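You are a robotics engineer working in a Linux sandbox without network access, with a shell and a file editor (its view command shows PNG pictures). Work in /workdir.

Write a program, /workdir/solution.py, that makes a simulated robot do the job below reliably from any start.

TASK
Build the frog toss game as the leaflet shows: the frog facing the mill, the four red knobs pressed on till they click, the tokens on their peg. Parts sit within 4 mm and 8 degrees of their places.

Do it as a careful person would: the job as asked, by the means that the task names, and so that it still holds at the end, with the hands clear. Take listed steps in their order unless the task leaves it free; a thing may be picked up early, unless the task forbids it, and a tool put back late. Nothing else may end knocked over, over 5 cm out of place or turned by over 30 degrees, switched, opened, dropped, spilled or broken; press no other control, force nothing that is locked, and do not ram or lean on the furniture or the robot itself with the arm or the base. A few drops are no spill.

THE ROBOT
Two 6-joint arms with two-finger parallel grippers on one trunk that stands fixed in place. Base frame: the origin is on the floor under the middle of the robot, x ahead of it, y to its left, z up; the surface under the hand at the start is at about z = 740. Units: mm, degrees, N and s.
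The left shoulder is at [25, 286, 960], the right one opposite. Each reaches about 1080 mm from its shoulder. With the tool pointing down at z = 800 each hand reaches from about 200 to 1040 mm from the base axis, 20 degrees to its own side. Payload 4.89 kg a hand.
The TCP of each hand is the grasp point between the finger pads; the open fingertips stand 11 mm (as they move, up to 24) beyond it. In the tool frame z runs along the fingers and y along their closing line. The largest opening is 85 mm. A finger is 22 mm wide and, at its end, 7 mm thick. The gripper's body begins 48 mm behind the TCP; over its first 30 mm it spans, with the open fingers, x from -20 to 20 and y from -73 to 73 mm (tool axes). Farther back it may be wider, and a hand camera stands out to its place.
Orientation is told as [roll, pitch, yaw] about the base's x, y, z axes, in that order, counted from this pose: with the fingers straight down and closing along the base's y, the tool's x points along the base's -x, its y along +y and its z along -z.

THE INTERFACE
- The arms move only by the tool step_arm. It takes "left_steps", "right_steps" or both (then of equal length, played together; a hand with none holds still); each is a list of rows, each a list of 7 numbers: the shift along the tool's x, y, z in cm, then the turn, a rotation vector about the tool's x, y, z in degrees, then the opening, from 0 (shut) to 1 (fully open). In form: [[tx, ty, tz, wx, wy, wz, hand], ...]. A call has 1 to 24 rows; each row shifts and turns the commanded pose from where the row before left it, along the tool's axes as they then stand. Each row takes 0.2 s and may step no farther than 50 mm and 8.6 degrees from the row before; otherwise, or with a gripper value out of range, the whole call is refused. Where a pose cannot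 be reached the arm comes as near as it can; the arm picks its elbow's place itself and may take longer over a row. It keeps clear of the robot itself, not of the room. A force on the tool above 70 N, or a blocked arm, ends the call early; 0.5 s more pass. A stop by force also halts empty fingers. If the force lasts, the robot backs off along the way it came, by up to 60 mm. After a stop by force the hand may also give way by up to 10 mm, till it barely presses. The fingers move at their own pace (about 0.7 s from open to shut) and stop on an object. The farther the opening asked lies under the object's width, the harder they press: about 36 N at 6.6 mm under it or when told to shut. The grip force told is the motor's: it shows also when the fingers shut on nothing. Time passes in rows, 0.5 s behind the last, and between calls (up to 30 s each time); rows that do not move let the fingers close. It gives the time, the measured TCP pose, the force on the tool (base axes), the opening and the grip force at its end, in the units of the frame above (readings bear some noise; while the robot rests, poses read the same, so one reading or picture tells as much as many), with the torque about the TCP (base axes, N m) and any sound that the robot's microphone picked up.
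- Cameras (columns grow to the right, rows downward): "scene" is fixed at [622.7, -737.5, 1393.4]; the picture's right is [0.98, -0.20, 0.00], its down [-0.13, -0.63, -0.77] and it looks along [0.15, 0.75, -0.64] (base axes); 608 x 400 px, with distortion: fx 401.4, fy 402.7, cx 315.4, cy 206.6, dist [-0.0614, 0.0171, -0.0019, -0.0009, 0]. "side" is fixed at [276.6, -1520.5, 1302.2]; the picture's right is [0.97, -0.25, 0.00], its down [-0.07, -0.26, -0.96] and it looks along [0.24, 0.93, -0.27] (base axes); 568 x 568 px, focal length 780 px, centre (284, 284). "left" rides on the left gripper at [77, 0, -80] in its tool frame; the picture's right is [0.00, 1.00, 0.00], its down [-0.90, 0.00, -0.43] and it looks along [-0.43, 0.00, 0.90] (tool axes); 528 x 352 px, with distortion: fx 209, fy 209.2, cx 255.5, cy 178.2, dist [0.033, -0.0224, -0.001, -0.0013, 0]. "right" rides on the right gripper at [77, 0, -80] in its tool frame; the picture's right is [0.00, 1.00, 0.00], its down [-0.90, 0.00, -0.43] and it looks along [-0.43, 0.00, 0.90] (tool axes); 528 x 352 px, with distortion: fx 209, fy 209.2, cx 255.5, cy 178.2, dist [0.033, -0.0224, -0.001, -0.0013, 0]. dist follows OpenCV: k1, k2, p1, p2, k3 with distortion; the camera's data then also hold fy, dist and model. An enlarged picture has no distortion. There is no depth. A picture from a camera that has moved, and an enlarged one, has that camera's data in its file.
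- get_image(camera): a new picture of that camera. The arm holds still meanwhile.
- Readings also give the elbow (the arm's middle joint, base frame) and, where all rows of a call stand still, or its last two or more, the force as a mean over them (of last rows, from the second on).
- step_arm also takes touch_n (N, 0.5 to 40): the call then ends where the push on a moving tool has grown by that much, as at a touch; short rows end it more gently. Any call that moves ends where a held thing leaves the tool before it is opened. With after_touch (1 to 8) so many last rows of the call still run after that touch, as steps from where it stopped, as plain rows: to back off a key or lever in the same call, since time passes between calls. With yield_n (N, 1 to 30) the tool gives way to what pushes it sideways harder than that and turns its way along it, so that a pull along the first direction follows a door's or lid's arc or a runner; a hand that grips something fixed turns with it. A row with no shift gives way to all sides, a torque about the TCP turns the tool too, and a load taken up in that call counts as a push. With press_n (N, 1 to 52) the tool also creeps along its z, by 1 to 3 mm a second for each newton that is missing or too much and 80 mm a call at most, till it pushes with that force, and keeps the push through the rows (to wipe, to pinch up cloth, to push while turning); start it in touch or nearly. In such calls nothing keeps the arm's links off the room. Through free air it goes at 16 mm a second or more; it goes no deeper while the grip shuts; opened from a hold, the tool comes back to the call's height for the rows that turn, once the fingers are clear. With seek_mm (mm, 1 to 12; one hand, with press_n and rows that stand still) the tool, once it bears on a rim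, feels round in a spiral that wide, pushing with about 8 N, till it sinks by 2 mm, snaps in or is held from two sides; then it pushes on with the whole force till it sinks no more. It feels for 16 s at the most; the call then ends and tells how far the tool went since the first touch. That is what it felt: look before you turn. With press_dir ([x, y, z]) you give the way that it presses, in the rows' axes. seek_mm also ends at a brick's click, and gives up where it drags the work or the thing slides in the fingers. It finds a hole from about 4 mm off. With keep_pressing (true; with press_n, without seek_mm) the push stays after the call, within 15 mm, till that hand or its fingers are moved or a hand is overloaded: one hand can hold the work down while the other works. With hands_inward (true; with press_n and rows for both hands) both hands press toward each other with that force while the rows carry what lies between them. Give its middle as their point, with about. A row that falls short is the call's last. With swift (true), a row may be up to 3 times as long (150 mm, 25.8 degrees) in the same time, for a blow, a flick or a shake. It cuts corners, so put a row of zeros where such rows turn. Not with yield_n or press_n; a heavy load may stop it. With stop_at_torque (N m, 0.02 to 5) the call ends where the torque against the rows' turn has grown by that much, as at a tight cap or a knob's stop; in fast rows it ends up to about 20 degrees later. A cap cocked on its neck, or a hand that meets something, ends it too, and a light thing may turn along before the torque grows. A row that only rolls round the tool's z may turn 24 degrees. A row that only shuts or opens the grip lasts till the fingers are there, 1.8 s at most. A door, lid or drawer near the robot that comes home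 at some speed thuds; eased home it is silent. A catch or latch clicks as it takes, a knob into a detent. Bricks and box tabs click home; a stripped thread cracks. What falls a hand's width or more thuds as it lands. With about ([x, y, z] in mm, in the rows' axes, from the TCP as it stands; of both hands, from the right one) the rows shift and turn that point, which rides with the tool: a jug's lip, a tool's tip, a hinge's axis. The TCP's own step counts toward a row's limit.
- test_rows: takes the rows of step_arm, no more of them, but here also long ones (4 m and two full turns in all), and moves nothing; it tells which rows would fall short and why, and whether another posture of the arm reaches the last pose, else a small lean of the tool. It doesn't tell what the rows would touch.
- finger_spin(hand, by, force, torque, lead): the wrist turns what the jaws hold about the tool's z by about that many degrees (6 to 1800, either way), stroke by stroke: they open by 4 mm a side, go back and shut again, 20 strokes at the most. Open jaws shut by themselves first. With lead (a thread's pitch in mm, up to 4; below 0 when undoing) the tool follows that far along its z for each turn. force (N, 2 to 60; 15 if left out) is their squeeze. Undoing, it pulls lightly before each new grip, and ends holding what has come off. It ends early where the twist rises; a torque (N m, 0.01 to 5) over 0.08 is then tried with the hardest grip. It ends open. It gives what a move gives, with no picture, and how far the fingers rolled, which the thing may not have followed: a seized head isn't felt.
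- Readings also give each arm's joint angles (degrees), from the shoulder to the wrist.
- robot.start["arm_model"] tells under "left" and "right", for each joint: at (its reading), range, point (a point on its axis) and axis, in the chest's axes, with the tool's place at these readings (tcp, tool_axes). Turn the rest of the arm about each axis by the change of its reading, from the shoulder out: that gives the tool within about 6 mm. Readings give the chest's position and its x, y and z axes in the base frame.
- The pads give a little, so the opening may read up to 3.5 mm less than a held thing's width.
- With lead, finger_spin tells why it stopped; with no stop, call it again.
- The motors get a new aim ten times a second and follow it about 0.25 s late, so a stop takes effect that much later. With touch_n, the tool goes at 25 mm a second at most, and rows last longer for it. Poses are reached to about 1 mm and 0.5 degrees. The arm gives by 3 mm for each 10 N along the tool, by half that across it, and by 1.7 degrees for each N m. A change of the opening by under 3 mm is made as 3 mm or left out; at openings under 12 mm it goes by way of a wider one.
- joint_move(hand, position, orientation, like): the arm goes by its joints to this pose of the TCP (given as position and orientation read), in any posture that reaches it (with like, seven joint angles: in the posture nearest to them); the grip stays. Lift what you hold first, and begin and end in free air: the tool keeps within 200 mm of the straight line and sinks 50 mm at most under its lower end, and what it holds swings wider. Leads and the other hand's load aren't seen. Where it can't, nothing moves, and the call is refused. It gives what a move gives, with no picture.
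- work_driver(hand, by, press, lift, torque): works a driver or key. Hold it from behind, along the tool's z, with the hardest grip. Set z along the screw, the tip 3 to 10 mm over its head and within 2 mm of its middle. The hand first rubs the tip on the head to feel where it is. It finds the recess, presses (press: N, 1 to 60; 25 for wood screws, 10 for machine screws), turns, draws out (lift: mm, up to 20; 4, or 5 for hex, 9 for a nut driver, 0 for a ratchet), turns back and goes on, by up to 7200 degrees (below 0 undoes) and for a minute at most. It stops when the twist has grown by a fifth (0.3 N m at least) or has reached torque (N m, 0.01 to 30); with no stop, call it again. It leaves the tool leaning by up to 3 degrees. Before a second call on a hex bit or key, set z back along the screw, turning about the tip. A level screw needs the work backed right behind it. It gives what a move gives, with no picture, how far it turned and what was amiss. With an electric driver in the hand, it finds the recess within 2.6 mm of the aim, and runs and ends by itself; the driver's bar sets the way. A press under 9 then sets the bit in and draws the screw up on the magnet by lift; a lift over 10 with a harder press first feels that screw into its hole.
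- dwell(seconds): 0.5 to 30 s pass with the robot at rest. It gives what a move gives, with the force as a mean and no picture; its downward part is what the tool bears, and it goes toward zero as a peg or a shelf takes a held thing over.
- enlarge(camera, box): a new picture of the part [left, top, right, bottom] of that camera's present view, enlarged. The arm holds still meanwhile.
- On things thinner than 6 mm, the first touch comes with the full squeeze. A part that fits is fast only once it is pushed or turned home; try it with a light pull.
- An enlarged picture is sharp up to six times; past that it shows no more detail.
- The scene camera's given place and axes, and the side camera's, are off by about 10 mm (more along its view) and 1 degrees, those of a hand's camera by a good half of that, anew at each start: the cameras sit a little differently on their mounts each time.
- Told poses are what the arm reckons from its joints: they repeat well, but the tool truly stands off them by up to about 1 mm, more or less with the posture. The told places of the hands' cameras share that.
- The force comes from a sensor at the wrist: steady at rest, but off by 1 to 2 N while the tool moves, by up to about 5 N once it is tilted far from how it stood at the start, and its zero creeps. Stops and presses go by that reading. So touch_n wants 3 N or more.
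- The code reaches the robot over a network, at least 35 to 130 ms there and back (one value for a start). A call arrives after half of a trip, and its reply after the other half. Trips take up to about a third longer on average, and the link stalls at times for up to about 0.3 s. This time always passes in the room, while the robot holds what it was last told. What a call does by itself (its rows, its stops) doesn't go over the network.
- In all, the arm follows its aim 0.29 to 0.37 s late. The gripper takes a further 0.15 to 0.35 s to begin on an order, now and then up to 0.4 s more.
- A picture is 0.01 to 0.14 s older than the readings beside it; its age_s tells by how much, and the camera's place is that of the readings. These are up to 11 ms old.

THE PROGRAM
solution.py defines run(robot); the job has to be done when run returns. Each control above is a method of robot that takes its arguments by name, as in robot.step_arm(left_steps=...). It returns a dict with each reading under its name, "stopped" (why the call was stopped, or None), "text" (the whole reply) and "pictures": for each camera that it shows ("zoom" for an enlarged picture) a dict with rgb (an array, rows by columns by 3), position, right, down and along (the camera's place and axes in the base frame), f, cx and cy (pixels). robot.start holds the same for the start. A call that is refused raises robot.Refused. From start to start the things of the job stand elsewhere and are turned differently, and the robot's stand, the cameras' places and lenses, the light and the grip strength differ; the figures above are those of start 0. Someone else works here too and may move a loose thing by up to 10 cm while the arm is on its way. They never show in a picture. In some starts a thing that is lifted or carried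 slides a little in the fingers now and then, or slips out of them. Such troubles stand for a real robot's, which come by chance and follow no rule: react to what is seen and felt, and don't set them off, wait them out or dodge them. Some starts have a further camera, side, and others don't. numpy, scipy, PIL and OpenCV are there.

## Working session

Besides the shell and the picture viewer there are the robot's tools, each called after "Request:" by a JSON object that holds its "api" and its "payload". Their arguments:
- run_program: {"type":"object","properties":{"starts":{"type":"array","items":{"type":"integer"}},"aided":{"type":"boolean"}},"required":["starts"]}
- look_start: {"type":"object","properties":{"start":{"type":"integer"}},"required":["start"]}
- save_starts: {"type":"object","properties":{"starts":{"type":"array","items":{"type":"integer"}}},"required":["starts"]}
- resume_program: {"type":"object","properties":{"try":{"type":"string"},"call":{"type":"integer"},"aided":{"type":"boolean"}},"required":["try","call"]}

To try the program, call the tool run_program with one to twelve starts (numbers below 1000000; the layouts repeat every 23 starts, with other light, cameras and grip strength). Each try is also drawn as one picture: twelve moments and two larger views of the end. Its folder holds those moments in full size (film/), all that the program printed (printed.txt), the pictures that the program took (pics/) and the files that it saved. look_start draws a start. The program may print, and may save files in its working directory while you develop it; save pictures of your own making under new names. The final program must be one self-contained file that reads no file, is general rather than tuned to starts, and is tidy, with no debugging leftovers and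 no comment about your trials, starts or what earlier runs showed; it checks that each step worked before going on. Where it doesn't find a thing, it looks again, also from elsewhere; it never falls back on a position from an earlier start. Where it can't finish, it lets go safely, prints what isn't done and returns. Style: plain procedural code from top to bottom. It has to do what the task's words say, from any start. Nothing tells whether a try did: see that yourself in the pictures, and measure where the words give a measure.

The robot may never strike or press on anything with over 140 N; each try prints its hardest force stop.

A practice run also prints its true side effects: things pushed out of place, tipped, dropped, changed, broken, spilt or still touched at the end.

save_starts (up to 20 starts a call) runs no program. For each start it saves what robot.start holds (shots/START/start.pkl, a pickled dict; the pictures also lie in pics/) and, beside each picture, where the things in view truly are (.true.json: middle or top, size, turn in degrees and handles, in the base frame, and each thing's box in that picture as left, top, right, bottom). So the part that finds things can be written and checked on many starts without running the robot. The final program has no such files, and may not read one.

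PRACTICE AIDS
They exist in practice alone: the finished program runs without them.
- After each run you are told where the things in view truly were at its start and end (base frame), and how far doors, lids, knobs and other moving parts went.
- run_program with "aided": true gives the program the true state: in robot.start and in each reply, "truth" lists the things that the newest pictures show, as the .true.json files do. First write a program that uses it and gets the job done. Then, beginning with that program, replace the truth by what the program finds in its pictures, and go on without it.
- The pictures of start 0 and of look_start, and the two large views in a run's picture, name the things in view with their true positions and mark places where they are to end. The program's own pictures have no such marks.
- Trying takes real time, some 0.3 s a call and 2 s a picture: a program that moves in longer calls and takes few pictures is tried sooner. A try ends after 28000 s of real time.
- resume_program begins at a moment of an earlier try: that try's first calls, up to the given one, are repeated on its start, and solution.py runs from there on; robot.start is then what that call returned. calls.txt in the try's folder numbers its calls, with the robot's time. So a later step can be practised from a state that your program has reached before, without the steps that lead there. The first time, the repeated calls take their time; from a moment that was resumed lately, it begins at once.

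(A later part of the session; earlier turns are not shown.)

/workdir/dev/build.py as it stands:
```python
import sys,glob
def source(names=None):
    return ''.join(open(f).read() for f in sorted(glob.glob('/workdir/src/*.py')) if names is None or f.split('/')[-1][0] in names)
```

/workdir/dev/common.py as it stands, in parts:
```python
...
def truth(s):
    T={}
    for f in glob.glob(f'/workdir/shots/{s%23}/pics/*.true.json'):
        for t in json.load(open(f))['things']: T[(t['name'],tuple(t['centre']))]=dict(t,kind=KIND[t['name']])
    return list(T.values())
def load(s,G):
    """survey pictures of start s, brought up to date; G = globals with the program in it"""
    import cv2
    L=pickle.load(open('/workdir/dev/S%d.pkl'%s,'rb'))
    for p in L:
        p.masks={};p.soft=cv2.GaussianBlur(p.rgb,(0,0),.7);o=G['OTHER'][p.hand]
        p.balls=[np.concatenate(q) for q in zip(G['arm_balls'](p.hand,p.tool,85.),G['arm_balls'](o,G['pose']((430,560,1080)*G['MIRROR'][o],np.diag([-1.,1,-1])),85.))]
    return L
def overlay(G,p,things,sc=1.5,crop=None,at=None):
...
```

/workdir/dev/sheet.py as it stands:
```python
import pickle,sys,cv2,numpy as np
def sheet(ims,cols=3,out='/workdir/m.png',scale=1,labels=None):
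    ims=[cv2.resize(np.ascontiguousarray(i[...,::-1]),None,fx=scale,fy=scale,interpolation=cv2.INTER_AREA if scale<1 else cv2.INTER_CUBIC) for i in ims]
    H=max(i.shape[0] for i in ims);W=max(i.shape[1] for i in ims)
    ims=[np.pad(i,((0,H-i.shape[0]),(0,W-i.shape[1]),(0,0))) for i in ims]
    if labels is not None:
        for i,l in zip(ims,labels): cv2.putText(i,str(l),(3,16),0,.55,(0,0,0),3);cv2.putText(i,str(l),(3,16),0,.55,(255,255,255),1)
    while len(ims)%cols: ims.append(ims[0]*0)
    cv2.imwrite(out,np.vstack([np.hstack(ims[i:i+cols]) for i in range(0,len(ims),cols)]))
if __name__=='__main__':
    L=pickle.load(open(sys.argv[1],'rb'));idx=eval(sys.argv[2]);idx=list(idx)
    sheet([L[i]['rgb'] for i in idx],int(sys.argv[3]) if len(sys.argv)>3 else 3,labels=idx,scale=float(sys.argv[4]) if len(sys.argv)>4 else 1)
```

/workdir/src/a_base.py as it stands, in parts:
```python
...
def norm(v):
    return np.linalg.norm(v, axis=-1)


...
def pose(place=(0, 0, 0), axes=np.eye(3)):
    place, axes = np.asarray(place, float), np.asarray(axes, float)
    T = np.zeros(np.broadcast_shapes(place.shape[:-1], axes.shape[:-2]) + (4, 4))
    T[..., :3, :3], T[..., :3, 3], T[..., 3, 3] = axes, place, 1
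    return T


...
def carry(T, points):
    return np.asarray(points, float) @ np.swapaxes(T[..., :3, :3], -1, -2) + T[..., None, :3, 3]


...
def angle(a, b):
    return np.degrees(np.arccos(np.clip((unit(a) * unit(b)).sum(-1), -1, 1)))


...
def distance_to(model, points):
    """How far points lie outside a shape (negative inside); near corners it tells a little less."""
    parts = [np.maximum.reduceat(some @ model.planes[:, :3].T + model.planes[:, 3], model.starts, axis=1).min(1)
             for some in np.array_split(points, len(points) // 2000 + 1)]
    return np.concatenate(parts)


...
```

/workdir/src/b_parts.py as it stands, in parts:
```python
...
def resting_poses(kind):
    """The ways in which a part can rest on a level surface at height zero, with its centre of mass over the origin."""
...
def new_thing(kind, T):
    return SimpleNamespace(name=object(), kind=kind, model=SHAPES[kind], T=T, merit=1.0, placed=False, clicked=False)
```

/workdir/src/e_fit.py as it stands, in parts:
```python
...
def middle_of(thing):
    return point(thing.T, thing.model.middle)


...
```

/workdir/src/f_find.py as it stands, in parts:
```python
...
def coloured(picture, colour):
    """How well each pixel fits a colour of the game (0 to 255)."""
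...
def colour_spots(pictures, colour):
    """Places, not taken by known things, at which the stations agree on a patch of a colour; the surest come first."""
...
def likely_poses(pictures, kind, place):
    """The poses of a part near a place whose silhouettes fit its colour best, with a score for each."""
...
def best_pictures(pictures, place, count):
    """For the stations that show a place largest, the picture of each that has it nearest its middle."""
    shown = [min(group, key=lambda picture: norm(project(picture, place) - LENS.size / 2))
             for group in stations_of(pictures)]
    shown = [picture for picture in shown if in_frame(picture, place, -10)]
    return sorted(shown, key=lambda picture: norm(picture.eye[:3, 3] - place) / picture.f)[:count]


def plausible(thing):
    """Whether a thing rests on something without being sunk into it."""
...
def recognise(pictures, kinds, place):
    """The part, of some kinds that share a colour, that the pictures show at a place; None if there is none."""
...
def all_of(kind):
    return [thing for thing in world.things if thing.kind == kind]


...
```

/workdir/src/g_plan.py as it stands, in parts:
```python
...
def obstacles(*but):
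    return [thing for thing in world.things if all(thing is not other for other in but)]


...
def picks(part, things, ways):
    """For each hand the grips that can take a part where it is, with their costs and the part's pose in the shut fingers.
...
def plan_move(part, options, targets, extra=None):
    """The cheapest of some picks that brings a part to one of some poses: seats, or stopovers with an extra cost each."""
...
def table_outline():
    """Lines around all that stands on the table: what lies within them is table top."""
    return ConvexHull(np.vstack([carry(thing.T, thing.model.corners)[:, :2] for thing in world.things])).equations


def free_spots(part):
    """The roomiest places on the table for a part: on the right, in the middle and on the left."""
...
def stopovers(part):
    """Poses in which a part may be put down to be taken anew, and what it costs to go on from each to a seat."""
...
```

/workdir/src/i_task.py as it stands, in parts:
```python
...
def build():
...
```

```bash
cd /workdir/dev; export OMP_NUM_THREADS=1; cat > t5.py <<'E'
from common import *
import build; exec(build.source('abcdefg'))
s=32
world.things=[new_thing(*w) for w in pickle.load(open('W%d.pkl'%s,'rb'))];world.failed=[];world.table=table_outline()
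t=all_of('frog')[0];print(angle(t.T[:3,2],Z))
for ways in(PLAIN,TRICKY):
    o=picks(t,obstacles(t),ways);print({h:(len(g.T),g.cost.min(),set(g.width)) for h,g in o.items()})
    for h,g in o.items(): print([(round(angle(T[:3,2],-Z)),round(T[2,1],2)) for T in (g.source@g.T)[:8]])
print(free_spots(t),[(round(angle(R[:3,2],Z)),R[2,3].round()) for R in resting_poses('frog')])
P,c=stopovers(t);print(plan_move(t,o,P,c))
L=load(40,globals());world.things=[new_thing(*w) for w in pickle.load(open('W40.pkl','rb'))]
print([middle_of(k).round() for k in all_of('knob')]);world.things=[t for t in world.things if not(t.kind=='knob' and t.T[1,3]>500)]
for p in colour_spots(L,'red')[:22]:
    k=min(distance_to(t.model.rough,carry(inv(t.T),[p]))[0] for t in world.things)
    if k>2:
        r=recognise(L,['knob'],p);print(p,round(k),r and round(r.merit,2))
E
python t5.py 2>&1 | sed 's/np.float64//g' | cut -c1-250
```

```text
73.24333113178696
{'right': (46, (1.205087252984824), {(40.6), (30.8)})}
[(17, (0.0)), (17, (0.0)), (17, (0.0)), (17, (0.0)), (17, (0.0)), (17, (0.0)), (17, (0.0)), (17, (-0.0))]
{'right': (59, (1.5390622980883755), {(40.6), (30.8)})}
[(17, (0.0)), (17, (0.0)), (17, (0.0)), (17, (0.0)), (17, (0.0)), (17, (0.0)), (17, (0.0)), (17, (0.0))]
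[array([660., 130., 740.]), array([660., 230., 740.])] [(139, (37.0)), (129, (35.0)), (129, (35.0)), (100, (24.0)), (107, (27.0)), (100, (24.0)), (116, (31.0)), (107, (27.0)), (116, (31.0)), (74, (15.0)), (72, (14.0)), (47, (6.0)), (47, (6.0)), (100,
namespace(cost=(12.965661447646703), part=namespace(name=<object object at 0x7fed530b8540>, kind='frog', model=namespace(planes=array([[ -1.  ,  -0.  ,  -0.  ,  -6.  ],
       [  0.  ,  -1.  ,   0.  ,  -8.  ],
       [ -0.  ,  -0.  ,  -1.  ,  -0.  ],
       ...,
       [  0.97,   0.23,   0.03, -14.76],
       [  0.98,  -0.17,   0.09, -20.61],
       [  0.98,   0.17,  -0.09, -12.7 ]], shape=(1038, 4)), starts=array([  0,   6,  12, 126, 240, 354, 468, 582, 696, 810, 924]), at=array([[-6.  ,  7.5 ,  0.  ],
       [-6.  ,  6.5 ,  0.  ],
       [-6.  ,  5.5 ,  0.  ],
       ...,
       [13.68, -5.99, 30.93],
       [13.45, -5.95, 30.48],
       [13.22, -5.82, 29.57]], shape=(4598, 3)), along=array([[ 0.  , -1.  ,  0.  ],
       [ 0.  , -1.  ,  0.  ],
       [ 0.  , -1.  ,  0.  ],
       ...,
       [ 0.24,  0.04, -0.02],
       [-0.22,  0.13, -0.91],
       [-0.22,  0.13, -0.91]], shape=(4598, 3)), n1=array([[-0.  , -0.  , -1.  ],
       [-0.  , -0.  , -1.  ],
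       [-0.  , -0.  , -1.  ],
       ...,
       [-0.  ,  0.46,  0.89],
       [-0.44,  0.87,  0.23],
       [-0.44,  0.87,  0.23]], shape=(4598, 3)), n2=array([[-1.  , -0.  , -0.  ],
       [-1.  , -0.  , -0.  ],
       [-1.  , -0.  , -0.  ],
       ...,
       [-0.15,  0.97,  0.18],
       [-0.15,  0.97,  0.18],
       [-0.15,  0.97,  0.18]], shape=(4598, 3)), sharp=array([ True,  True,  True, ..., False, False, False], shape=(4598,)), rough=namespace(planes=array([[ -1.  ,  -0.  ,  -0.  ,  -6.  ],
       [  0.  ,  -1.  ,   0.  ,  -8.  ],
       [ -0.  ,  -0.  ,  -1.  ,  -0.  ],
       [ -0.  ,  -0.  ,   1.  , -12.  ],
       [  0.  ,   1.  ,  -0.  ,  -8.  ],
       [  1.  ,  -0.  ,  -0.  ,  -6.  ],
       [ -1.  ,  -0.  ,  -0.  , -20.  ],
       [  0.  ,  -1.  ,   0.  , -19.  ],
       [ -0.  ,  -0.  ,  -1.  ,  12.  ],
       [ -0.  ,  -0.  ,   1.  , -15.  ],
       [  0.  ,   1.  ,  -0.  , -19.  ],
       [  1.  ,  -0.  ,  -0.  , -20.  ],
       [ -0.58,  -0.58,  -0.58,   4.32],
       [ -0.71,  -0.71,   0.  , -13.83],
       [ -0.58,  -0.58,   0.58, -31.03],
       [ -0.71,   0.  ,  -0.71,   4.5 ],
       [ -1.  ,   0.  ,   0.  , -15.75],
       [ -0.71,   0.  ,   0.71, -35.09],
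       [ -0.58,   0.58,  -0.58,  -3.66],
       [ -0.71,   0.71,   0.  , -19.91],
       [ -0.58,   0.58,   0.58, -32.98],
       [  0.  ,  -0.71,  -0.71,   9.2 ],
       [  0.  ,  -1.  ,   0.  , -13.19],
       [  0.  ,  -0.71,   0.71, -35.07],
       [  0.  ,   0.  ,  -1.  ,  13.4 ],
       [  0.  ,   0.  ,   1.  , -42.6 ],
       [  0.  ,   0.71,  -0.71,  -1.56],
       [  0.  ,   1.  ,   0.  , -21.79],
       [  0.  ,   0.71,   0.71, -36.48],
       [  0.58,  -0.58,  -0.58,   4.32],
       [  0.71,  -0.71,   0.  , -13.83],
       [  0.58,  -0.58,   0.58, -31.03],
       [  0.71,   0.  ,  -0.71,   4.5 ],
       [  1.  ,   0.  ,   0.  , -15.75],
       [  0.71,   0.  ,   0.71, -35.09],
       [  0.58,   0.58,  -0.58,  -3.66],
       [  0.71,   0.71,   0.  , -19.91],
       [  0.58,   0.58,   0.58, -32.98],
       [ -0.58,  -0.58,  -0.58,  10.95],
       [ -0.71,  -0.71,   0.  , -20.13],
       [ -0.58,  -0.58,   0.58, -45.42],
       [ -0.71,   0.  ,  -0.71,  19.01],
       [ -1.  ,   0.  ,   0.  , -15.15],
       [ -0.71,   0.  ,   0.71, -44.34],
       [ -0.58,   0.58,  -0.58,  16.36],
       [ -0.71,   0.71,   0.  ,  -7.83],
       [ -0.58,   0.58,   0.58, -30.74],
       [  0.  ,  -0.71,  -0.71,  19.72],
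       [  0.  ,  -1.  ,   0.  , -21.27],
       [  0.  ,  -0.71,   0.71, -52.21],
       [  0.  ,   0.  ,  -1.  ,  35.6 ],
       [  0.  ,   0.  ,   1.  , -54.  ],
       [  0.  ,   0.71,  -0.71,  23.45],
       [  0.  ,   1.  ,   0.  ,  -3.87],
       [  0.  ,   0.71,   0.71, -31.33],
       [  0.58,  -0.58,  -0.58,  10.95],
       [  0.71,  -0.71,   0.  , -20.13],
       [  0.58,  -0.58,   0.58, -45.42],
       [  0.71,   0.  ,  -0.71,  19.01],
       [  1.  ,   0.  ,   0.  , -15.15],
       [  0.71,   0.  ,   0.71, -44.34],
       [  0.58,   0.58,  -0.58,  16.36],
       [  0.71,   0.71,   0.  ,  -7.83],
       [  0.58,   0.58,   0.58, -30.74],
       [ -0.58,  -0.58,  -0.58,  -0.51],
       [ -0.71,  -0.71,   0.  , -22.76],
       [ -0.58,  -0.58,   0.58, -37.46],
       [ -0.71,   0.  ,  -0.71,  12.28],
       [ -1.  ,   0.  ,   0.  , -15.3 ],
       [ -0.71,   0.  ,   0.71, -35.1 ],
       [ -0.58,   0.58,  -0.58,  14.74],
       [ -0.71,   0.71,   0.  ,  -6.21],
       [ -0.58,   0.58,   0.58, -25.68],
       [  0.  ,  -0.71,  -0.71,   3.76],
       [  0.  ,  -1.  ,   0.  , -25.31],
       [  0.  ,  -0.71,   0.71, -40.61],
       [  0.  ,   0.  ,  -1.  ,  28.61],
       [  0.  ,   0.  ,   1.  , -38.39],
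       [  0.  ,   0.71,  -0.71,  23.31],
       [  0.  ,   1.  ,   0.  ,  -1.91],
       [  0.  ,   0.71,   0.71, -27.07],
       [  0.58,  -0.58,  -0.58,  -0.51],
       [  0.71,  -0.71,   0.  , -22.76],
       [  0.58,  -0.58,   0.58, -37.46],
       [  0.71,   0.  ,  -0.71,  12.28],
       [  1.  ,   0.  ,   0.  , -15.3 ],
       [  0.71,   0.  ,   0.71, -35.1 ],
       [  0.58,   0.58,  -0.58,  14.74],
       [  0.71,   0.71,   0.  ,  -6.21],
       [  0.58,   0.58,   0.58, -25.68],
       [ -0.58,  -0.58,  -0.58,  16.58],
       [ -0.71,  -0.71,   0.  , -14.27],
       [ -0.58,  -0.58,   0.58, -41.45],
       [ -0.71,   0.  ,  -0.71,  26.  ],
       [ -1.  ,   0.  ,   0.  , -11.87],
       [ -0.71,   0.  ,   0.71, -45.06],
       [ -0.58,   0.58,  -0.58,  24.31],
       [ -0.71,   0.71,   0.  ,  -4.79],
       [ -0.58,   0.58,   0.58, -33.71],
       [  0.  ,  -0.71,  -0.71,  26.92],
       [  0.  ,  -1.  ,   0.  , -10.57],
       [  0.  ,  -0.71,   0.71, -44.14],
       [  0.  ,   0.  ,  -1.  ,  46.38],
       [  0.  ,   0.  ,   1.  , -54.12],
       [  0.  ,   0.71,  -0.71,  36.39],
       [  0.  ,   1.  ,   0.  ,   2.83],
       [  0.  ,   0.71,   0.71, -34.67],
       [  0.58,  -0.58,  -0.58,  25.81],
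       [  0.71,  -0.71,   0.  ,  -2.96],
       [  0.58,  -0.58,   0.58, -32.21],
       [  0.71,   0.  ,  -0.71,  37.31],
       [  1.  ,   0.  ,   0.  ,   4.13],
       [  0.71,   0.  ,   0.71, -33.75],
       [  0.58,   0.58,  -0.58,  33.55],
       [  0.71,   0.71,   0.  ,   6.52],
       [  0.58,   0.58,   0.58, -24.47],
       [ -0.58,  -0.58,  -0.58,   0.3 ],
       [ -0.71,  -0.71,   0.  , -13.48],
       [ -0.58,  -0.58,   0.58, -25.27],
       [ -0.71,   0.  ,  -0.71,  -1.69],
       [ -1.  ,   0.  ,   0.  , -20.41],
       [ -0.71,   0.  ,   0.71, -33.02],
       [ -0.58,   0.58,  -0.58,  -9.05],
       [ -0.71,   0.71,   0.  , -24.94],
       [ -0.58,   0.58,   0.58, -34.63],
       [  0.  ,  -0.71,  -0.71,  11.42],
       [  0.  ,  -1.  ,   0.  ,  -3.23],
       [  0.  ,  -0.71,   0.71, -19.91],
       [  0.  ,   0.  ,  -1.  ,  14.2 ],
       [  0.  ,   0.  ,   1.  , -30.1 ],
       [  0.  ,   0.71,  -0.71,  -0.04],
       [  0.  ,   1.  ,   0.  , -19.43],
       [  0.  ,   0.71,   0.71, -31.36],
       [  0.58,  -0.58,  -0.58,  16.93],
       [  0.71,  -0.71,   0.  ,   6.88],
       [  0.58,  -0.58,   0.58,  -8.64],
       [  0.71,   0.  ,  -0.71,  18.67],
       [  1.  ,   0.  ,   0.  ,   8.39],
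       [  0.71,   0.  ,   0.71, -12.65],
       [  0.58,   0.58,  -0.58,   7.58],
       [  0.71,   0.71,   0.  ,  -4.57],
       [  0.58,   0.58,   0.58, -18.  ],
       [ -0.58,  -0.58,  -0.58,  -9.45],
       [ -0.71,  -0.71,   0.  , -22.05],
       [ -0.58,  -0.58,   0.58, -31.31],
       [ -0.71,   0.  ,  -0.71,  -0.5 ],
       [ -1.  ,   0.  ,   0.  , -16.98],
       [ -0.71,   0.  ,   0.71, -32.32],
       [ -0.58,   0.58,  -0.58,   7.49],
       [ -0.71,   0.71,   0.  ,  -6.35],
       [ -0.58,   0.58,   0.58, -22.61],
       [  0.  ,  -0.71,  -0.71,  -1.52],
       [  0.  ,  -1.  ,   0.  , -16.57],
       [  0.  ,  -0.71,   0.71, -27.99],
       [  0.  ,   0.  ,  -1.  ,  13.5 ],
       [  0.  ,   0.  ,   1.  , -31.5 ],
       [  0.  ,   0.71,  -0.71,  19.53],
       [  0.  ,   1.  ,   0.  ,   5.63],
       [  0.  ,   0.71,   0.71, -17.64],
       [  0.58,  -0.58,  -0.58,   6.49],
       [  0.71,  -0.71,   0.  ,  -2.53],
       [  0.58,  -0.58,   0.58, -15.37],
       [  0.71,   0.  ,  -0.71,  19.02],
       [  1.  ,   0.  ,   0.  ,  10.62],
       [  0.71,   0.  ,   0.71, -12.8 ],
       [  0.58,   0.58,  -0.58,  23.43],
       [  0.71,   0.71,   0.  ,  13.17],
       [  0.58,   0.58,   0.58,  -6.68],
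       [ -0.58,  -0.58,  -0.58,  25.81],
       [ -0.71,  -0.71,   0.  ,  -2.96],
       [ -0.58,  -0.58,   0.58, -32.21],
       [ -0.71,   0.  ,  -0.71,  37.31],
       [ -1.  ,   0.  ,   0.  ,   4.13],
       [ -0.71,   0.  ,   0.71, -33.75],
       [ -0.58,   0.58,  -0.58,  33.55],
       [ -0.71,   0.71,   0.  ,   6.52],
       [ -0.58,   0.58,   0.58, -24.47],
       [  0.  ,  -0.71,  -0.71,  26.92],
       [  0.  ,  -1.  ,   0.  , -10.57],
       [  0.  ,  -0.71,   0.71, -44.14],
       [  0.  ,   0.  ,  -1.  ,  46.38],
       [  0.  ,   0.  ,   1.  , -54.12],
       [  0.  ,   0.71,  -0.71,  36.39],
       [  0.  ,   1.  ,   0.  ,   2.83],
       [  0.  ,   0.71,   0.71, -34.67],
       [  0.58,  -0.58,  -0.58,  16.58],
       [  0.71,  -0.71,   0.  , -14.27],
       [  0.58,  -0.58,   0.58, -41.45],
       [  0.71,   0.  ,  -0.71,  26.  ],
       [  1.  ,   0.  ,   0.  , -11.87],
       [  0.71,   0.  ,   0.71, -45.06],
       [  0.58,   0.58,  -0.58,  24.31],
       [  0.71,   0.71,   0.  ,  -4.79],
       [  0.58,   0.58,   0.58, -33.71],
       [ -0.58,  -0.58,  -0.58,  16.93],
       [ -0.71,  -0.71,   0.  ,   6.88],
       [ -0.58,  -0.58,   0.58,  -8.64],
       [ -0.71,   0.  ,  -0.71,  18.67],
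       [ -1.  ,   0.  ,   0.  ,   8.39],
       [ -0.71,   0.  ,   0.71, -12.65],
       [ -0.58,   0.58,  -0.58,   7.58],
       [ -0.71,   0.71,   0.  ,  -4.57],
       [ -0.58,   0.58,   0.58, -18.  ],
       [  0.  ,  -0.71,  -0.71,  11.42],
       [  0.  ,  -1.  ,   0.  ,  -3.23],
       [  0.  ,  -0.71,   0.71, -19.91],
       [  0.  ,   0.  ,  -1.  ,  14.2 ],
       [  0.  ,   0.  ,   1.  , -30.1 ],
       [  0.  ,   0.71,  -0.71,  -0.04],
       [  0.  ,   1.  ,   0.  , -19.43],
       [  0.  ,   0.71,   0.71, -31.36],
       [  0.58,  -0.58,  -0.58,   0.3 ],
       [  0.71,  -0.71,   0.  , -13.48],
       [  0.58,  -0.58,   0.58, -25.27],
       [  0.71,   0.  ,  -0.71,  -1.69],
       [  1.  ,   0.  ,   0.  , -20.41],
       [  0.71,   0.  ,   0.71, -33.02],
       [  0.58,   0.58,  -0.58,  -9.05],
       [  0.71,   0.71,   0.  , -24.94],
       [  0.58,   0.58,   0.58, -34.63],
       [ -0.58,  -0.58,  -0.58,   6.49],
       [ -0.71,  -0.71,   0.  ,  -2.53],
       [ -0.58,  -0.58,   0.58, -15.37],
       [ -0.71,   0.  ,  -0.71,  19.02],
       [ -1.  ,   0.  ,   0.  ,  10.62],
       [ -0.71,   0.  ,   0.71, -12.8 ],
       [ -0.58,   0.58,  -0.58,  23.43],
       [ -0.71,   0.71,   0.  ,  13.17],
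       [ -0.58,   0.58,   0.58,  -6.68],
       [  0.  ,  -0.71,  -0.71,  -1.52],
       [  0.  ,  -1.  ,   0.  , -16.57],
       [  0.  ,  -0.71,   0.71, -27.99],
       [  0.  ,   0.  ,  -1.  ,  13.5 ],
       [  0.  ,   0.  ,   1.  , -31.5 ],
       [  0.  ,   0.71,  -0.71,  19.53],
       [  0.  ,   1.  ,   0.  ,   5.63],
       [  0.  ,   0.71,   0.71, -17.64],
       [  0.58,  -0.58,  -0.58,  -9.45],
       [  0.71,  -0.71,   0.  , -22.05],
       [  0.58,  -0.58,   0.58, -31.31],
       [  0.71,   0.  ,  -0.71,  -0.5 ],
       [  1.  ,   0.  ,   0.  , -16.98],
       [  0.71,   0.  ,   0.71, -32.32],
       [  0.58,   0.58,  -0.58,   7.49],
       [  0.71,   0.71,   0.  ,  -6.35],
       [  0.58,   0.58,   0.58, -22.61]]), starts=array([  0,   6,  12,  38,  64,  90, 116, 142, 168, 194, 220])), solids=[array([[-6., -8.,  0.],
       [-6., -8., 12.],
       [-6.,  8.,  0.],
       [-6.,  8., 12.],
       [ 6., -8.,  0.],
       [ 6., -8., 12.],
       [ 6.,  8.,  0.],
       [ 6.,  8., 12.]]), array([[-20., -19.,  12.],
       [-20., -19.,  15.],
       [-20.,  19.,  12.],
       [-20.,  19.,  15.],
       [ 20., -19.,  12.],
       [ 20., -19.,  15.],
       [ 20.,  19.,  12.],
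       [ 20.,  19.,  15.]]), array([[  3.13,  10.33,  39.53],
       [  2.89,  11.57,  38.89],
       [  2.21,  12.62,  38.34],
       [  1.2 ,  13.32,  37.97],
       [  0.  ,  13.57,  37.84],
       [ -1.2 ,  13.32,  37.97],
       [ -2.21,  12.62,  38.34],
       [ -2.89,  11.57,  38.89],
       [ -3.13,  10.33,  39.53],
       [ -2.89,   9.09,  40.18],
       [ -2.21,   8.04,  40.73],
       [ -1.2 ,   7.34,  41.1 ],
       [ -0.  ,   7.09,  41.23],
       [  1.2 ,   7.34,  41.1 ],
       [  2.21,   8.04,  40.73],
       [  2.89,   9.09,  40.18],
       [  8.92,   9.41,  37.78],
       [  8.24,  12.94,  35.93],
       [  6.31,  15.94,  34.37],
       [  3.41,  17.94,  33.32],
       [  0.  ,  18.64,  32.95],
       [ -3.41,  17.94,  33.32],
       [ -6.31,  15.94,  34.37],
       [ -8.24,  12.94,  35.93],
       [ -8.92,   9.41,  37.78],
       [ -8.24,   5.88,  39.62],
       [ -6.31,   2.89,  41.19],
       [ -3.41,   0.89,  42.23],
       [ -0.  ,   0.19,  42.6 ],
       [  3.41,   0.89,  42.23],
       [  6.31,   2.89,  41.19],
       [  8.24,   5.88,  39.62],
       [ 13.35,   7.72,  34.53],
       [ 12.33,  13.  ,  31.77],
       [  9.44,  17.48,  29.43],
       [  5.11,  20.47,  27.86],
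       [  0.  ,  21.52,  27.31],
       [ -5.11,  20.47,  27.86],
       [ -9.44,  17.48,  29.43],
       [-12.33,  13.  ,  31.77],
       [-13.35,   7.72,  34.53],
       [-12.33,   2.43,  37.3 ],
       [ -9.44,  -2.05,  39.64],
       [ -5.11,  -5.04,  41.2 ],
       [ -0.  ,  -6.09,  41.75],
       [  5.11,  -5.04,  41.2 ],
       [  9.44,  -2.05,  39.64],
       [ 12.33,   2.43,  37.3 ],
       [ 15.75,   5.5 ,  30.29],
       [ 14.55,  11.73,  27.04],
       [ 11.14,  17.02,  24.27],
       [  6.03,  20.55,  22.43],
       [  0.  ,  21.79,  21.78],
       [ -6.03,  20.55,  22.43],
       [-11.14,  17.02,  24.27],
       [-14.55,  11.73,  27.04],
       [-15.75,   5.5 ,  30.29],
       [-14.55,  -0.73,  33.55],
       [-11.14,  -6.02,  36.32],
       [ -6.03,  -9.55,  38.16],
       [ -0.  , -10.79,  38.81],
       [  6.03,  -9.55,  38.16],
       [ 11.14,  -6.02,  36.32],
       [ 14.55,  -0.73,  33.55],
       [ 15.75,   3.1 ,  25.71],
       [ 14.55,   9.33,  22.45],
       [ 11.14,  14.62,  19.68],
       [  6.03,  18.15,  17.84],
       [  0.  ,  19.39,  17.19],
       [ -6.03,  18.15,  17.84],
       [-11.14,  14.62,  19.68],
       [-14.55,   9.33,  22.45],
       [-15.75,   3.1 ,  25.71],
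< truncated lines 369-1136 >
...74,  -9.44,  49.48],
       [ 11.58,  -8.18,  49.48],
       [ 11.28,  -6.7 ,  48.06],
       [ 11.03,  -5.44,  48.06],
       [ 10.32,  -4.38,  48.06],
       [  9.26,  -3.67,  48.06],
       [  8.  ,  -3.42,  48.06],
       [  6.74,  -3.67,  48.06],
       [  5.68,  -4.38,  48.06],
       [  4.97,  -5.44,  48.06],
       [  4.72,  -6.7 ,  48.06],
       [  4.97,  -7.96,  48.06],
       [  5.68,  -9.02,  48.06],
       [  6.74,  -9.73,  48.06],
       [  8.  ,  -9.98,  48.06],
       [  9.26,  -9.73,  48.06],
       [ 10.32,  -9.02,  48.06],
       [ 11.03,  -7.96,  48.06],
       [ 10.19,  -6.7 ,  46.97],
       [ 10.03,  -5.86,  46.97],
       [  9.55,  -5.15,  46.97],
       [  8.84,  -4.67,  46.97],
       [  8.  ,  -4.51,  46.97],
       [  7.16,  -4.67,  46.97],
       [  6.45,  -5.15,  46.97],
       [  5.97,  -5.86,  46.97],
       [  5.81,  -6.7 ,  46.97],
       [  5.97,  -7.54,  46.97],
       [  6.45,  -8.25,  46.97],
       [  7.16,  -8.73,  46.97],
       [  8.  ,  -8.89,  46.97],
       [  8.84,  -8.73,  46.97],
       [  9.55,  -8.25,  46.97],
       [ 10.03,  -7.54,  46.97],
       [  8.77,  -6.7 ,  46.38],
       [  8.71,  -6.41,  46.38],
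       [  8.54,  -6.16,  46.38],
       [  8.29,  -5.99,  46.38],
       [  8.  ,  -5.93,  46.38],
       [  7.71,  -5.99,  46.38],
       [  7.46,  -6.16,  46.38],
       [  7.29,  -6.41,  46.38],
       [  7.23,  -6.7 ,  46.38],
       [  7.29,  -6.99,  46.38],
       [  7.46,  -7.24,  46.38],
       [  7.71,  -7.41,  46.38],
       [  8.  ,  -7.47,  46.38],
       [  8.29,  -7.41,  46.38],
       [  8.54,  -7.24,  46.38],
       [  8.71,  -6.99,  46.38]]), array([[15.6 ,  8.1 , 30.1 ],
       [15.5 ,  8.96, 30.1 ],
       [15.25,  9.69, 30.1 ],
       [14.86, 10.18, 30.1 ],
       [14.4 , 10.35, 30.1 ],
       [13.94, 10.18, 30.1 ],
       [13.55,  9.69, 30.1 ],
       [13.3 ,  8.96, 30.1 ],
       [13.2 ,  8.1 , 30.1 ],
       [13.3 ,  7.24, 30.1 ],
       [13.55,  6.51, 30.1 ],
       [13.94,  6.02, 30.1 ],
       [14.4 ,  5.85, 30.1 ],
       [14.86,  6.02, 30.1 ],
       [15.25,  6.51, 30.1 ],
       [15.5 ,  7.24, 30.1 ],
       [17.8 ,  8.1 , 28.89],
       [17.55, 10.56, 28.89],
       [16.81, 12.64, 28.89],
       [15.7 , 14.03, 28.89],
       [14.4 , 14.52, 28.89],
       [13.1 , 14.03, 28.89],
       [11.99, 12.64, 28.89],
       [11.25, 10.56, 28.89],
       [11.  ,  8.1 , 28.89],
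       [11.25,  5.64, 28.89],
       [11.99,  3.56, 28.89],
       [13.1 ,  2.17, 28.89],
       [14.4 ,  1.68, 28.89],
       [15.7 ,  2.17, 28.89],
       [16.81,  3.56, 28.89],
       [17.55,  5.64, 28.89],
       [19.5 ,  8.1 , 26.65],
       [19.11, 11.77, 26.65],
       [18.  , 14.89, 26.65],
       [16.35, 16.97, 26.65],
       [14.4 , 17.7 , 26.65],
       [12.45, 16.97, 26.65],
       [10.8 , 14.89, 26.65],
       [ 9.69, 11.77, 26.65],
       [ 9.3 ,  8.1 , 26.65],
       [ 9.69,  4.43, 26.65],
       [10.8 ,  1.31, 26.65],
       [12.45, -0.77, 26.65],
       [14.4 , -1.5 , 26.65],
       [16.35, -0.77, 26.65],
       [18.  ,  1.31, 26.65],
       [19.11,  4.43, 26.65],
       [20.41,  8.1 , 23.73],
       [19.95, 12.43, 23.73],
       [18.65, 16.11, 23.73],
       [16.7 , 18.56, 23.73],
       [14.4 , 19.43, 23.73],
       [12.1 , 18.56, 23.73],
       [10.15, 16.11, 23.73],
       [ 8.85, 12.43, 23.73],
       [ 8.39,  8.1 , 23.73],
       [ 8.85,  3.77, 23.73],
       [10.15,  0.09, 23.73],
       [12.1 , -2.36, 23.73],
       [14.4 , -3.23, 23.73],
       [16.7 , -2.36, 23.73],
       [18.65,  0.09, 23.73],
       [19.95,  3.77, 23.73],
       [20.41,  8.1 , 20.57],
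       [19.95, 12.43, 20.57],
       [18.65, 16.11, 20.57],
       [16.7 , 18.56, 20.57],
       [14.4 , 19.43, 20.57],
       [12.1 , 18.56, 20.57],
       [10.15, 16.11, 20.57],
       [ 8.85, 12.43, 20.57],
       [ 8.39,  8.1 , 20.57],
       [ 8.85,  3.77, 20.57],
       [10.15,  0.09, 20.57],
       [12.1 , -2.36, 20.57],
       [14.4 , -3.23, 20.57],
       [16.7 , -2.36, 20.57],
       [18.65,  0.09, 20.57],
       [19.95,  3.77, 20.57],
       [19.5 ,  8.1 , 17.65],
       [19.11, 11.77, 17.65],
       [18.  , 14.89, 17.65],
       [16.35, 16.97, 17.65],
       [14.4 , 17.7 , 17.65],
       [12.45, 16.97, 17.65],
       [10.8 , 14.89, 17.65],
       [ 9.69, 11.77, 17.65],
       [ 9.3 ,  8.1 , 17.65],
       [ 9.69,  4.43, 17.65],
       [10.8 ,  1.31, 17.65],
       [12.45, -0.77, 17.65],
       [14.4 , -1.5 , 17.65],
       [16.35, -0.77, 17.65],
       [18.  ,  1.31, 17.65],
       [19.11,  4.43, 17.65],
       [17.8 ,  8.1 , 15.41],
       [17.55, 10.56, 15.41],
       [16.81, 12.64, 15.41],
       [15.7 , 14.03, 15.41],
       [14.4 , 14.52, 15.41],
       [13.1 , 14.03, 15.41],
       [11.99, 12.64, 15.41],
       [11.25, 10.56, 15.41],
       [11.  ,  8.1 , 15.41],
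       [11.25,  5.64, 15.41],
       [11.99,  3.56, 15.41],
       [13.1 ,  2.17, 15.41],
       [14.4 ,  1.68, 15.41],
       [15.7 ,  2.17, 15.41],
       [16.81,  3.56, 15.41],
       [17.55,  5.64, 15.41],
       [15.6 ,  8.1 , 14.2 ],
       [15.5 ,  8.96, 14.2 ],
       [15.25,  9.69, 14.2 ],
       [14.86, 10.18, 14.2 ],
       [14.4 , 10.35, 14.2 ],
       [13.94, 10.18, 14.2 ],
       [13.55,  9.69, 14.2 ],
       [13.3 ,  8.96, 14.2 ],
       [13.2 ,  8.1 , 14.2 ],
       [13.3 ,  7.24, 14.2 ],
       [13.55,  6.51, 14.2 ],
       [13.94,  6.02, 14.2 ],
       [14.4 ,  5.85, 14.2 ],
       [14.86,  6.02, 14.2 ],
       [15.25,  6.51, 14.2 ],
       [15.5 ,  7.24, 14.2 ]]), array([[ 14.43,  -6.53,  31.21],
       [ 14.38,  -6.31,  31.1 ],
       [ 14.25,  -6.13,  31.  ],
       [ 14.04,  -6.01,  30.94],
       [ 13.8 ,  -5.97,  30.91],
       [ 13.56,  -6.01,  30.94],
       [ 13.35,  -6.13,  31.  ],
       [ 13.22,  -6.31,  31.1 ],
       [ 13.17,  -6.53,  31.21],
       [ 13.22,  -6.74,  31.32],
       [ 13.35,  -6.92,  31.42],
       [ 13.56,  -7.05,  31.48],
       [ 13.8 ,  -7.09,  31.5 ],
       [ 14.04,  -7.05,  31.48],
       [ 14.25,  -6.92,  31.42],
       [ 14.38,  -6.74,  31.32],
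       [ 15.6 ,  -7.22,  29.88],
       [ 15.46,  -6.61,  29.56],
       [ 15.07,  -6.1 ,  29.29],
       [ 14.49,  -5.75,  29.11],
       [ 13.8 ,  -5.63,  29.05],
       [ 13.11,  -5.75,  29.11],
       [ 12.53,  -6.1 ,  29.29],
       [ 12.14,  -6.61,  29.56],
       [ 12.  ,  -7.22,  29.88],
       [ 12.14,  -7.83,  30.2 ],
       [ 12.53,  -8.35,  30.47],
       [ 13.11,  -8.7 ,  30.66],
       [ 13.8 ,  -8.82,  30.72],
       [ 14.49,  -8.7 ,  30.66],
       [ 15.07,  -8.35,  30.47],
       [ 15.46,  -7.83,  30.2 ],
       [ 16.5 ,  -8.51,  27.43],
       [ 16.29,  -7.6 ,  26.95],
       [ 15.71,  -6.82,  26.55],
       [ 14.83,  -6.31,  26.28],
       [ 13.8 ,  -6.12,  26.18],
       [ 12.77,  -6.31,  26.28],
       [ 11.89,  -6.82,  26.55],
       [ 11.31,  -7.6 ,  26.95],
       [ 11.1 ,  -8.51,  27.43],
       [ 11.31,  -9.42,  27.91],
       [ 11.89, -10.2 ,  28.32],
       [ 12.77, -10.71,  28.59],
       [ 13.8 , -10.9 ,  28.69],
       [ 14.83, -10.71,  28.59],
       [ 15.71, -10.2 ,  28.32],
       [ 16.29,  -9.42,  27.91],
       [ 16.98, -10.19,  24.23],
       [ 16.74,  -9.11,  23.67],
       [ 16.05,  -8.2 ,  23.19],
       [ 15.02,  -7.59,  22.87],
       [ 13.8 ,  -7.38,  22.75],
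       [ 12.58,  -7.59,  22.87],
       [ 11.55,  -8.2 ,  23.19],
       [ 10.86,  -9.11,  23.67],
       [ 10.62, -10.19,  24.23],
       [ 10.86, -11.27,  24.8 ],
       [ 11.55, -12.18,  25.28],
       [ 12.58, -12.79,  25.6 ],
       [ 13.8 , -13.01,  25.71],
       [ 15.02, -12.79,  25.6 ],
       [ 16.05, -12.18,  25.28],
       [ 16.74, -11.27,  24.8 ],
       [ 16.98, -12.01,  20.77],
       [ 16.74, -10.93,  20.2 ],
       [ 16.05, -10.02,  19.72],
       [ 15.02,  -9.41,  19.4 ],
       [ 13.8 ,  -9.19,  19.29],
       [ 12.58,  -9.41,  19.4 ],
       [ 11.55, -10.02,  19.72],
       [ 10.86, -10.93,  20.2 ],
       [ 10.62, -12.01,  20.77],
       [ 10.86, -13.09,  21.33],
       [ 11.55, -14.  ,  21.81],
       [ 12.58, -14.61,  22.13],
       [ 13.8 , -14.82,  22.25],
       [ 15.02, -14.61,  22.13],
       [ 16.05, -14.  ,  21.81],
       [ 16.74, -13.09,  21.33],
       [ 16.5 , -13.69,  17.57],
       [ 16.29, -12.78,  17.09],
       [ 15.71, -12.  ,  16.68],
       [ 14.83, -11.49,  16.41],
       [ 13.8 , -11.3 ,  16.31],
       [ 12.77, -11.49,  16.41],
       [ 11.89, -12.  ,  16.68],
       [ 11.31, -12.78,  17.09],
       [ 11.1 , -13.69,  17.57],
       [ 11.31, -14.6 ,  18.05],
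       [ 11.89, -15.38,  18.45],
       [ 12.77, -15.89,  18.72],
       [ 13.8 , -16.08,  18.82],
       [ 14.83, -15.89,  18.72],
       [ 15.71, -15.38,  18.45],
       [ 16.29, -14.6 ,  18.05],
       [ 15.6 , -14.98,  15.12],
       [ 15.46, -14.37,  14.8 ],
       [ 15.07, -13.85,  14.53],
       [ 14.49, -13.5 ,  14.34],
       [ 13.8 , -13.38,  14.28],
       [ 13.11, -13.5 ,  14.34],
       [ 12.53, -13.85,  14.53],
       [ 12.14, -14.37,  14.8 ],
       [ 12.  , -14.98,  15.12],
       [ 12.14, -15.59,  15.44],
       [ 12.53, -16.1 ,  15.71],
       [ 13.11, -16.45,  15.89],
       [ 13.8 , -16.57,  15.95],
       [ 14.49, -16.45,  15.89],
       [ 15.07, -16.1 ,  15.71],
       [ 15.46, -15.59,  15.44],
       [ 14.43, -15.67,  13.79],
       [ 14.38, -15.46,  13.68],
       [ 14.25, -15.28,  13.58],
       [ 14.04, -15.15,  13.52],
       [ 13.8 , -15.11,  13.5 ],
       [ 13.56, -15.15,  13.52],
       [ 13.35, -15.28,  13.58],
       [ 13.22, -15.46,  13.68],
       [ 13.17, -15.67,  13.79],
       [ 13.22, -15.89,  13.9 ],
       [ 13.35, -16.07,  14.  ],
       [ 13.56, -16.19,  14.06],
       [ 13.8 , -16.23,  14.09],
       [ 14.04, -16.19,  14.06],
       [ 14.25, -16.07,  14.  ],
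       [ 14.38, -15.89,  13.9 ]])], corners=array([[ -6.  ,  -8.  ,   0.  ],
       [ -6.  ,  -8.  ,  12.  ],
       [ -6.  ,   8.  ,   0.  ],
       ...,
       [ 14.04, -16.19,  14.06],
       [ 14.25, -16.07,  14.  ],
       [ 14.38, -15.89,  13.9 ]], shape=(1168, 3)), low=array([-20.41, -25.31,   0.  ]), high=array([20.41, 21.79, 54.12]), middle=array([ 0.  , -1.76, 27.06]), radius=(32.524082378458125), dots=array([[-20.  ,  19.  ,  12.  ],
       [  5.8 , -19.24,  53.07],
       [ 20.  ,  -3.5 ,  12.  ],
       [-15.5 , -19.  ,  15.  ],
       [  2.21,  12.62,  38.34],
       [  6.5 ,  19.  ,  12.  ],
       [-14.67,  -7.35,  42.68],
       [ -6.  ,  -0.5 ,   0.  ],
       [  4.98, -12.83,  29.24],
       [-19.14,   1.47,  23.73],
       [ 19.16,  11.32,  26.65],
       [ 12.22,  -3.26,  44.24],
       [  9.5 , -19.  ,  12.  ],
       [-10.41, -21.61,  32.65],
       [  2.89,  -0.49,  15.82],
       [ -5.64,  20.52,  24.69],
       [ -4.96,  -0.74,  32.94],
       [  6.  ,   8.  ,   1.5 ],
       [ 20.  ,  12.5 ,  12.  ],
       [ -8.67, -18.84,  50.38],
       [ -8.66,   9.41,  15.97],
       [ 14.4 ,  -2.36,  25.19],
       [  6.  ,  -8.  ,   2.5 ],
       [ -1.64,  -3.93,  47.71],
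       [-12.76,  10.8 ,  32.92],
       [-10.74,  -9.65,  23.95],
       [-20.  ,  -5.5 ,  12.  ],
       [ -6.  ,  -8.  ,  10.5 ],
       [  7.27,  18.98,  28.65],
       [  2.44, -24.88,  32.09],
       [ 15.53, -14.31,  21.97],
       [ -2.5 , -19.  ,  15.  ],
       [  4.93, -12.96,  41.94],
       [ 12.93,   5.51,  35.68],
       [-18.65,  16.11,  23.73],
       [-20.  ,   6.5 ,  12.  ],
       [  7.57,  -7.74,  53.98],
       [  8.39,   8.1 ,  23.73],
       [ 14.95, -10.3 ,  34.6 ],
       [ -5.39, -12.38,  37.44],
       [ 14.4 ,  19.14,  20.08],
       [ -4.5 ,  19.  ,  12.  ],
       [ 20.  , -15.5 ,  12.  ],
       [-10.28,  -7.64,  53.26],
       [ 14.  , -13.58,  47.46],
       [ -8.44,  -0.89,  18.08],
       [-15.3 , -11.63,  33.08],
       [ 11.65, -20.27,  32.88],
       [  4.92,  -0.89,  36.12],
       [ 19.53,   4.1 ,  19.11],
       [ -6.  ,   8.  ,   5.5 ],
       [ -2.31,   4.11,  41.67],
       [  6.  ,   8.  ,  11.5 ],
       [-14.81,   0.6 ,  32.85],
       [ -0.  ,  -8.23,  21.3 ],
       [ -5.22,  16.69,  33.98],
       [ -1.64, -12.86,  52.75],
       [ -3.1 , -17.66,  28.73],
       [  6.  ,  -8.  ,  11.5 ],
       [ -9.69,   4.43,  26.65],
       [ 11.39,   2.44,  16.53],
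       [-10.44,   0.31,  40.35],
       [-12.45,  16.97,  17.65],
       [ -1.64, -17.64,  45.61],
       [  2.51,  21.27,  22.05],
       [ 12.33,  13.  ,  31.77],
       [ 12.19,  12.27,  15.26],
       [ -8.85,  12.43,  23.73],
       [ -2.5 ,  -8.  ,   0.  ],
       [-15.83, -11.26,  17.82],
       [ -2.15,  -9.08,  29.62],
       [  7.52,  -5.47,  20.65],
       [-14.  , -13.02,  48.3 ],
       [ -0.  , -18.49,  36.2 ],
       [-15.95,   1.07,  16.25],
       [-20.35,   8.64,  20.57],
       [  6.  ,  -0.5 ,   0.  ],
       [ 15.5 ,  19.  ,  12.  ],
       [ 16.99,   4.08,  28.89],
       [ 13.33,  -2.62,  34.54],
       [ -6.51,   9.79,  38.51],
       [  4.68,  -0.76,  44.65],
       [-20.  , -13.5 ,  12.  ],
       [ 11.21,  -8.97,  27.67],
       [  0.  ,  20.32,  29.66],
       [ -5.11,  -5.04,  41.2 ],
       [-18.09,   8.1 ,  28.52],
       [-11.14,  -6.02,  36.32],
       [  6.9 ,   6.68,  39.76],
       [ 12.94, -12.49,  15.38],
       [-14.14,  -5.69,  29.08],
       [  5.97,  -7.54,  46.97],
       [ -9.5 , -14.62,  29.78],
       [ 20.  ,   4.5 ,  12.  ],
       [ 19.53,  12.1 ,  19.11],
       [ -1.45, -21.04,  51.85],
       [ -7.16,  -8.73,  46.97],
       [ -1.5 ,   8.  ,   0.  ],
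       [-16.99,  12.12,  15.41],
       [  9.41,  -7.7 ,  39.61],
       [ -4.39, -24.25,  30.47],
       [  7.07, -16.47,  36.35],
       [-14.4 ,  -3.23,  22.15],
       [  8.16,  16.68,  18.61],
       [  6.13,  -5.69,  30.86],
       [ 14.4 ,  17.3 ,  26.93],
       [-12.16,  18.3 ,  24.22],
       [ -8.5 , -19.  ,  12.  ],
       [ 20.  ,  -9.5 ,  15.  ],
       [  0.  ,  14.69,  14.25]])), T=array([[  -0.3 ,   -0.27,    0.91,  984.69],
       [   0.95,   -0.09,    0.29, -264.77],
       [   0.  ,    0.96,    0.29,  754.2 ],
       [   0.  ,    0.  ,    0.  ,    1.  ]]), merit=1.0, placed=False, clicked=False), hand='right', source=array([[  -0.3 ,   -0.27,    0.91,  984.69],
       [   0.95,   -0.09,    0.29, -264.77],
       [   0.  ,    0.96,    0.29,  754.2 ],
       [   0.  ,    0.  ,    0.  ,    1.  ]]), target=array([[ -0.87,   0.34,  -0.37, 670.12],
       [ -0.5 ,  -0.59,   0.64, 212.84],
       [  0.  ,   0.74,   0.68, 745.9 ],
       [  0.  ,   0.  ,   0.  ,   1.  ]]), grip=array([[ 0.  , -1.  ,  0.  ,  0.  ],
       [ 0.  ,  0.  , -1.  , -0.75],
       [ 1.  ,  0.  ,  0.  , 47.  ],
       [ 0.  ,  0.  ,  0.  ,  1.  ]]), width=(30.8), seats=False)
[array([765., -63., 765.]), array([ 614., -300.,  750.]), array([ 897., -134.,  750.]), array([825., 590., 755.])]
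[919.  75. 781.] 4 None
[829. 591. 757.] 7 0.76
[ 898. -135.  763.] 4 0.87
[ 526. -195.  745.] 4 1.01
[517.  36. 745.] 20 None
[ 526. -189.  751.] 8 0.99
[ 526. -192.  751.] 8 0.98
[ 526. -195.  751.] 9 1.02
[ 526. -198.  751.] 9 1.01
[910. -78. 751.] 3 None
[ 523. -195.  745.] 2 1.01
[823. 573. 769.] 18 0.89
[ 523. -198.  745.] 3 1.01
[ 523. -201.  745.] 3 0.96
```

```bash
cd /workdir/dev; export OMP_NUM_THREADS=1; cat > t5.py <<'E'
from common import *
import build; exec(build.source('abcdefg'))
L=load(40,globals());world.things=[new_thing(*w) for w in pickle.load(open('W40.pkl','rb'))]
world.things=[t for t in world.things if not(t.kind=='knob' and t.T[1,3]>500)]
r=recognise(L,['knob'],np.array([526,-195,751.]));print(middle_of(r),r.merit)
ims=[overlay(globals(),p,[r],1,220) for p in best_pictures(L,middle_of(r),3)]
k=all_of('knob')[2];ims+=[overlay(globals(),p,[k],1,220) for p in best_pictures(L,middle_of(k),2)]
sheet(ims,5);print([q['centre'] for q in truth(40) if q['kind']=='knob'])
E
python t5.py 2>&1 | head | cut -c1-250; ls ../shots/17/pics
```

```text
[ 524.58 -193.53  752.34] 1.0230149953779168
[[513.0, 37.0, 753.0], [615.0, -300.0, 749.0]]
000_left.json
000_left.png
000_left.true.json
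000_right.json
000_right.png
000_right.true.json
000_scene.json
000_scene.png
000_scene.true.json
000_side.json
000_side.png
000_side.true.json
```

View /workdir/m.png

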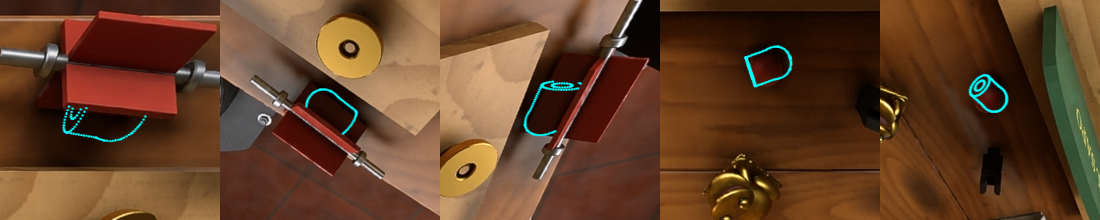

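```bash
cd /workdir/dev; export OMP_NUM_THREADS=1; cat > t5.py <<'E'
from common import *
import build; exec(build.source('abcdefg'))
L=load(40,globals());world.things=[new_thing(*w) for w in pickle.load(open('W40.pkl','rb'))]
world.things=[t for t in world.things if not(t.kind=='knob' and t.T[1,3]>500)]
for p in colour_spots(L,'red'):
    if norm(p[:2]-(513,37))<30: print('spot',p)
for sc,T in likely_poses(L,'knob',np.array([517,36,745.])):
    t=new_thing('knob',T);a=middle_of(t)
    for r in(3.5,2): f=fit([t],[LOOSE],best_pictures(L,middle_of(t),7),r)
    print(round(sc,2),a.round(),middle_of(t).round(),f,round(angle(t.T[:3,2],Z)),plausible(t))
k=new_thing('knob',pose((513,37,740)));print(fit([k],[LOOSE],best_pictures(L,middle_of(k),7),3))
P=best_pictures(L,middle_of(k),6);ims=[overlay(globals(),p,[],1,200,middle_of(k)) for p in P]
for p in P: q=SimpleNamespace(**vars(p));q.rgb=np.dstack([coloured(p,'red')]*3);ims.append(overlay(globals(),q,[k],1,200,middle_of(k)))
sheet(ims,len(P))
E
python t5.py 2>&1 | head -20| cut -c1-250
```

```text
spot [517.  36. 745.]
spot [511.  36. 769.]
spot [502.  36. 775.]
spot [526.  21. 805.]
spot [520.  30. 799.]
spot [502.  30. 799.]
spot [535.  54. 823.]
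spot [511.  15. 769.]
spot [517.   9. 793.]
spot [502.  21. 805.]
spot [511.  24. 787.]
spot [511.   9. 811.]
spot [517.  51. 817.]
spot [508.  54. 811.]
spot [538.  30. 847.]
spot [529.  60. 835.]
spot [538.  45. 847.]
spot [523.  45. 829.]
spot [514.  27. 847.]
spot [502.  27. 847.]
```

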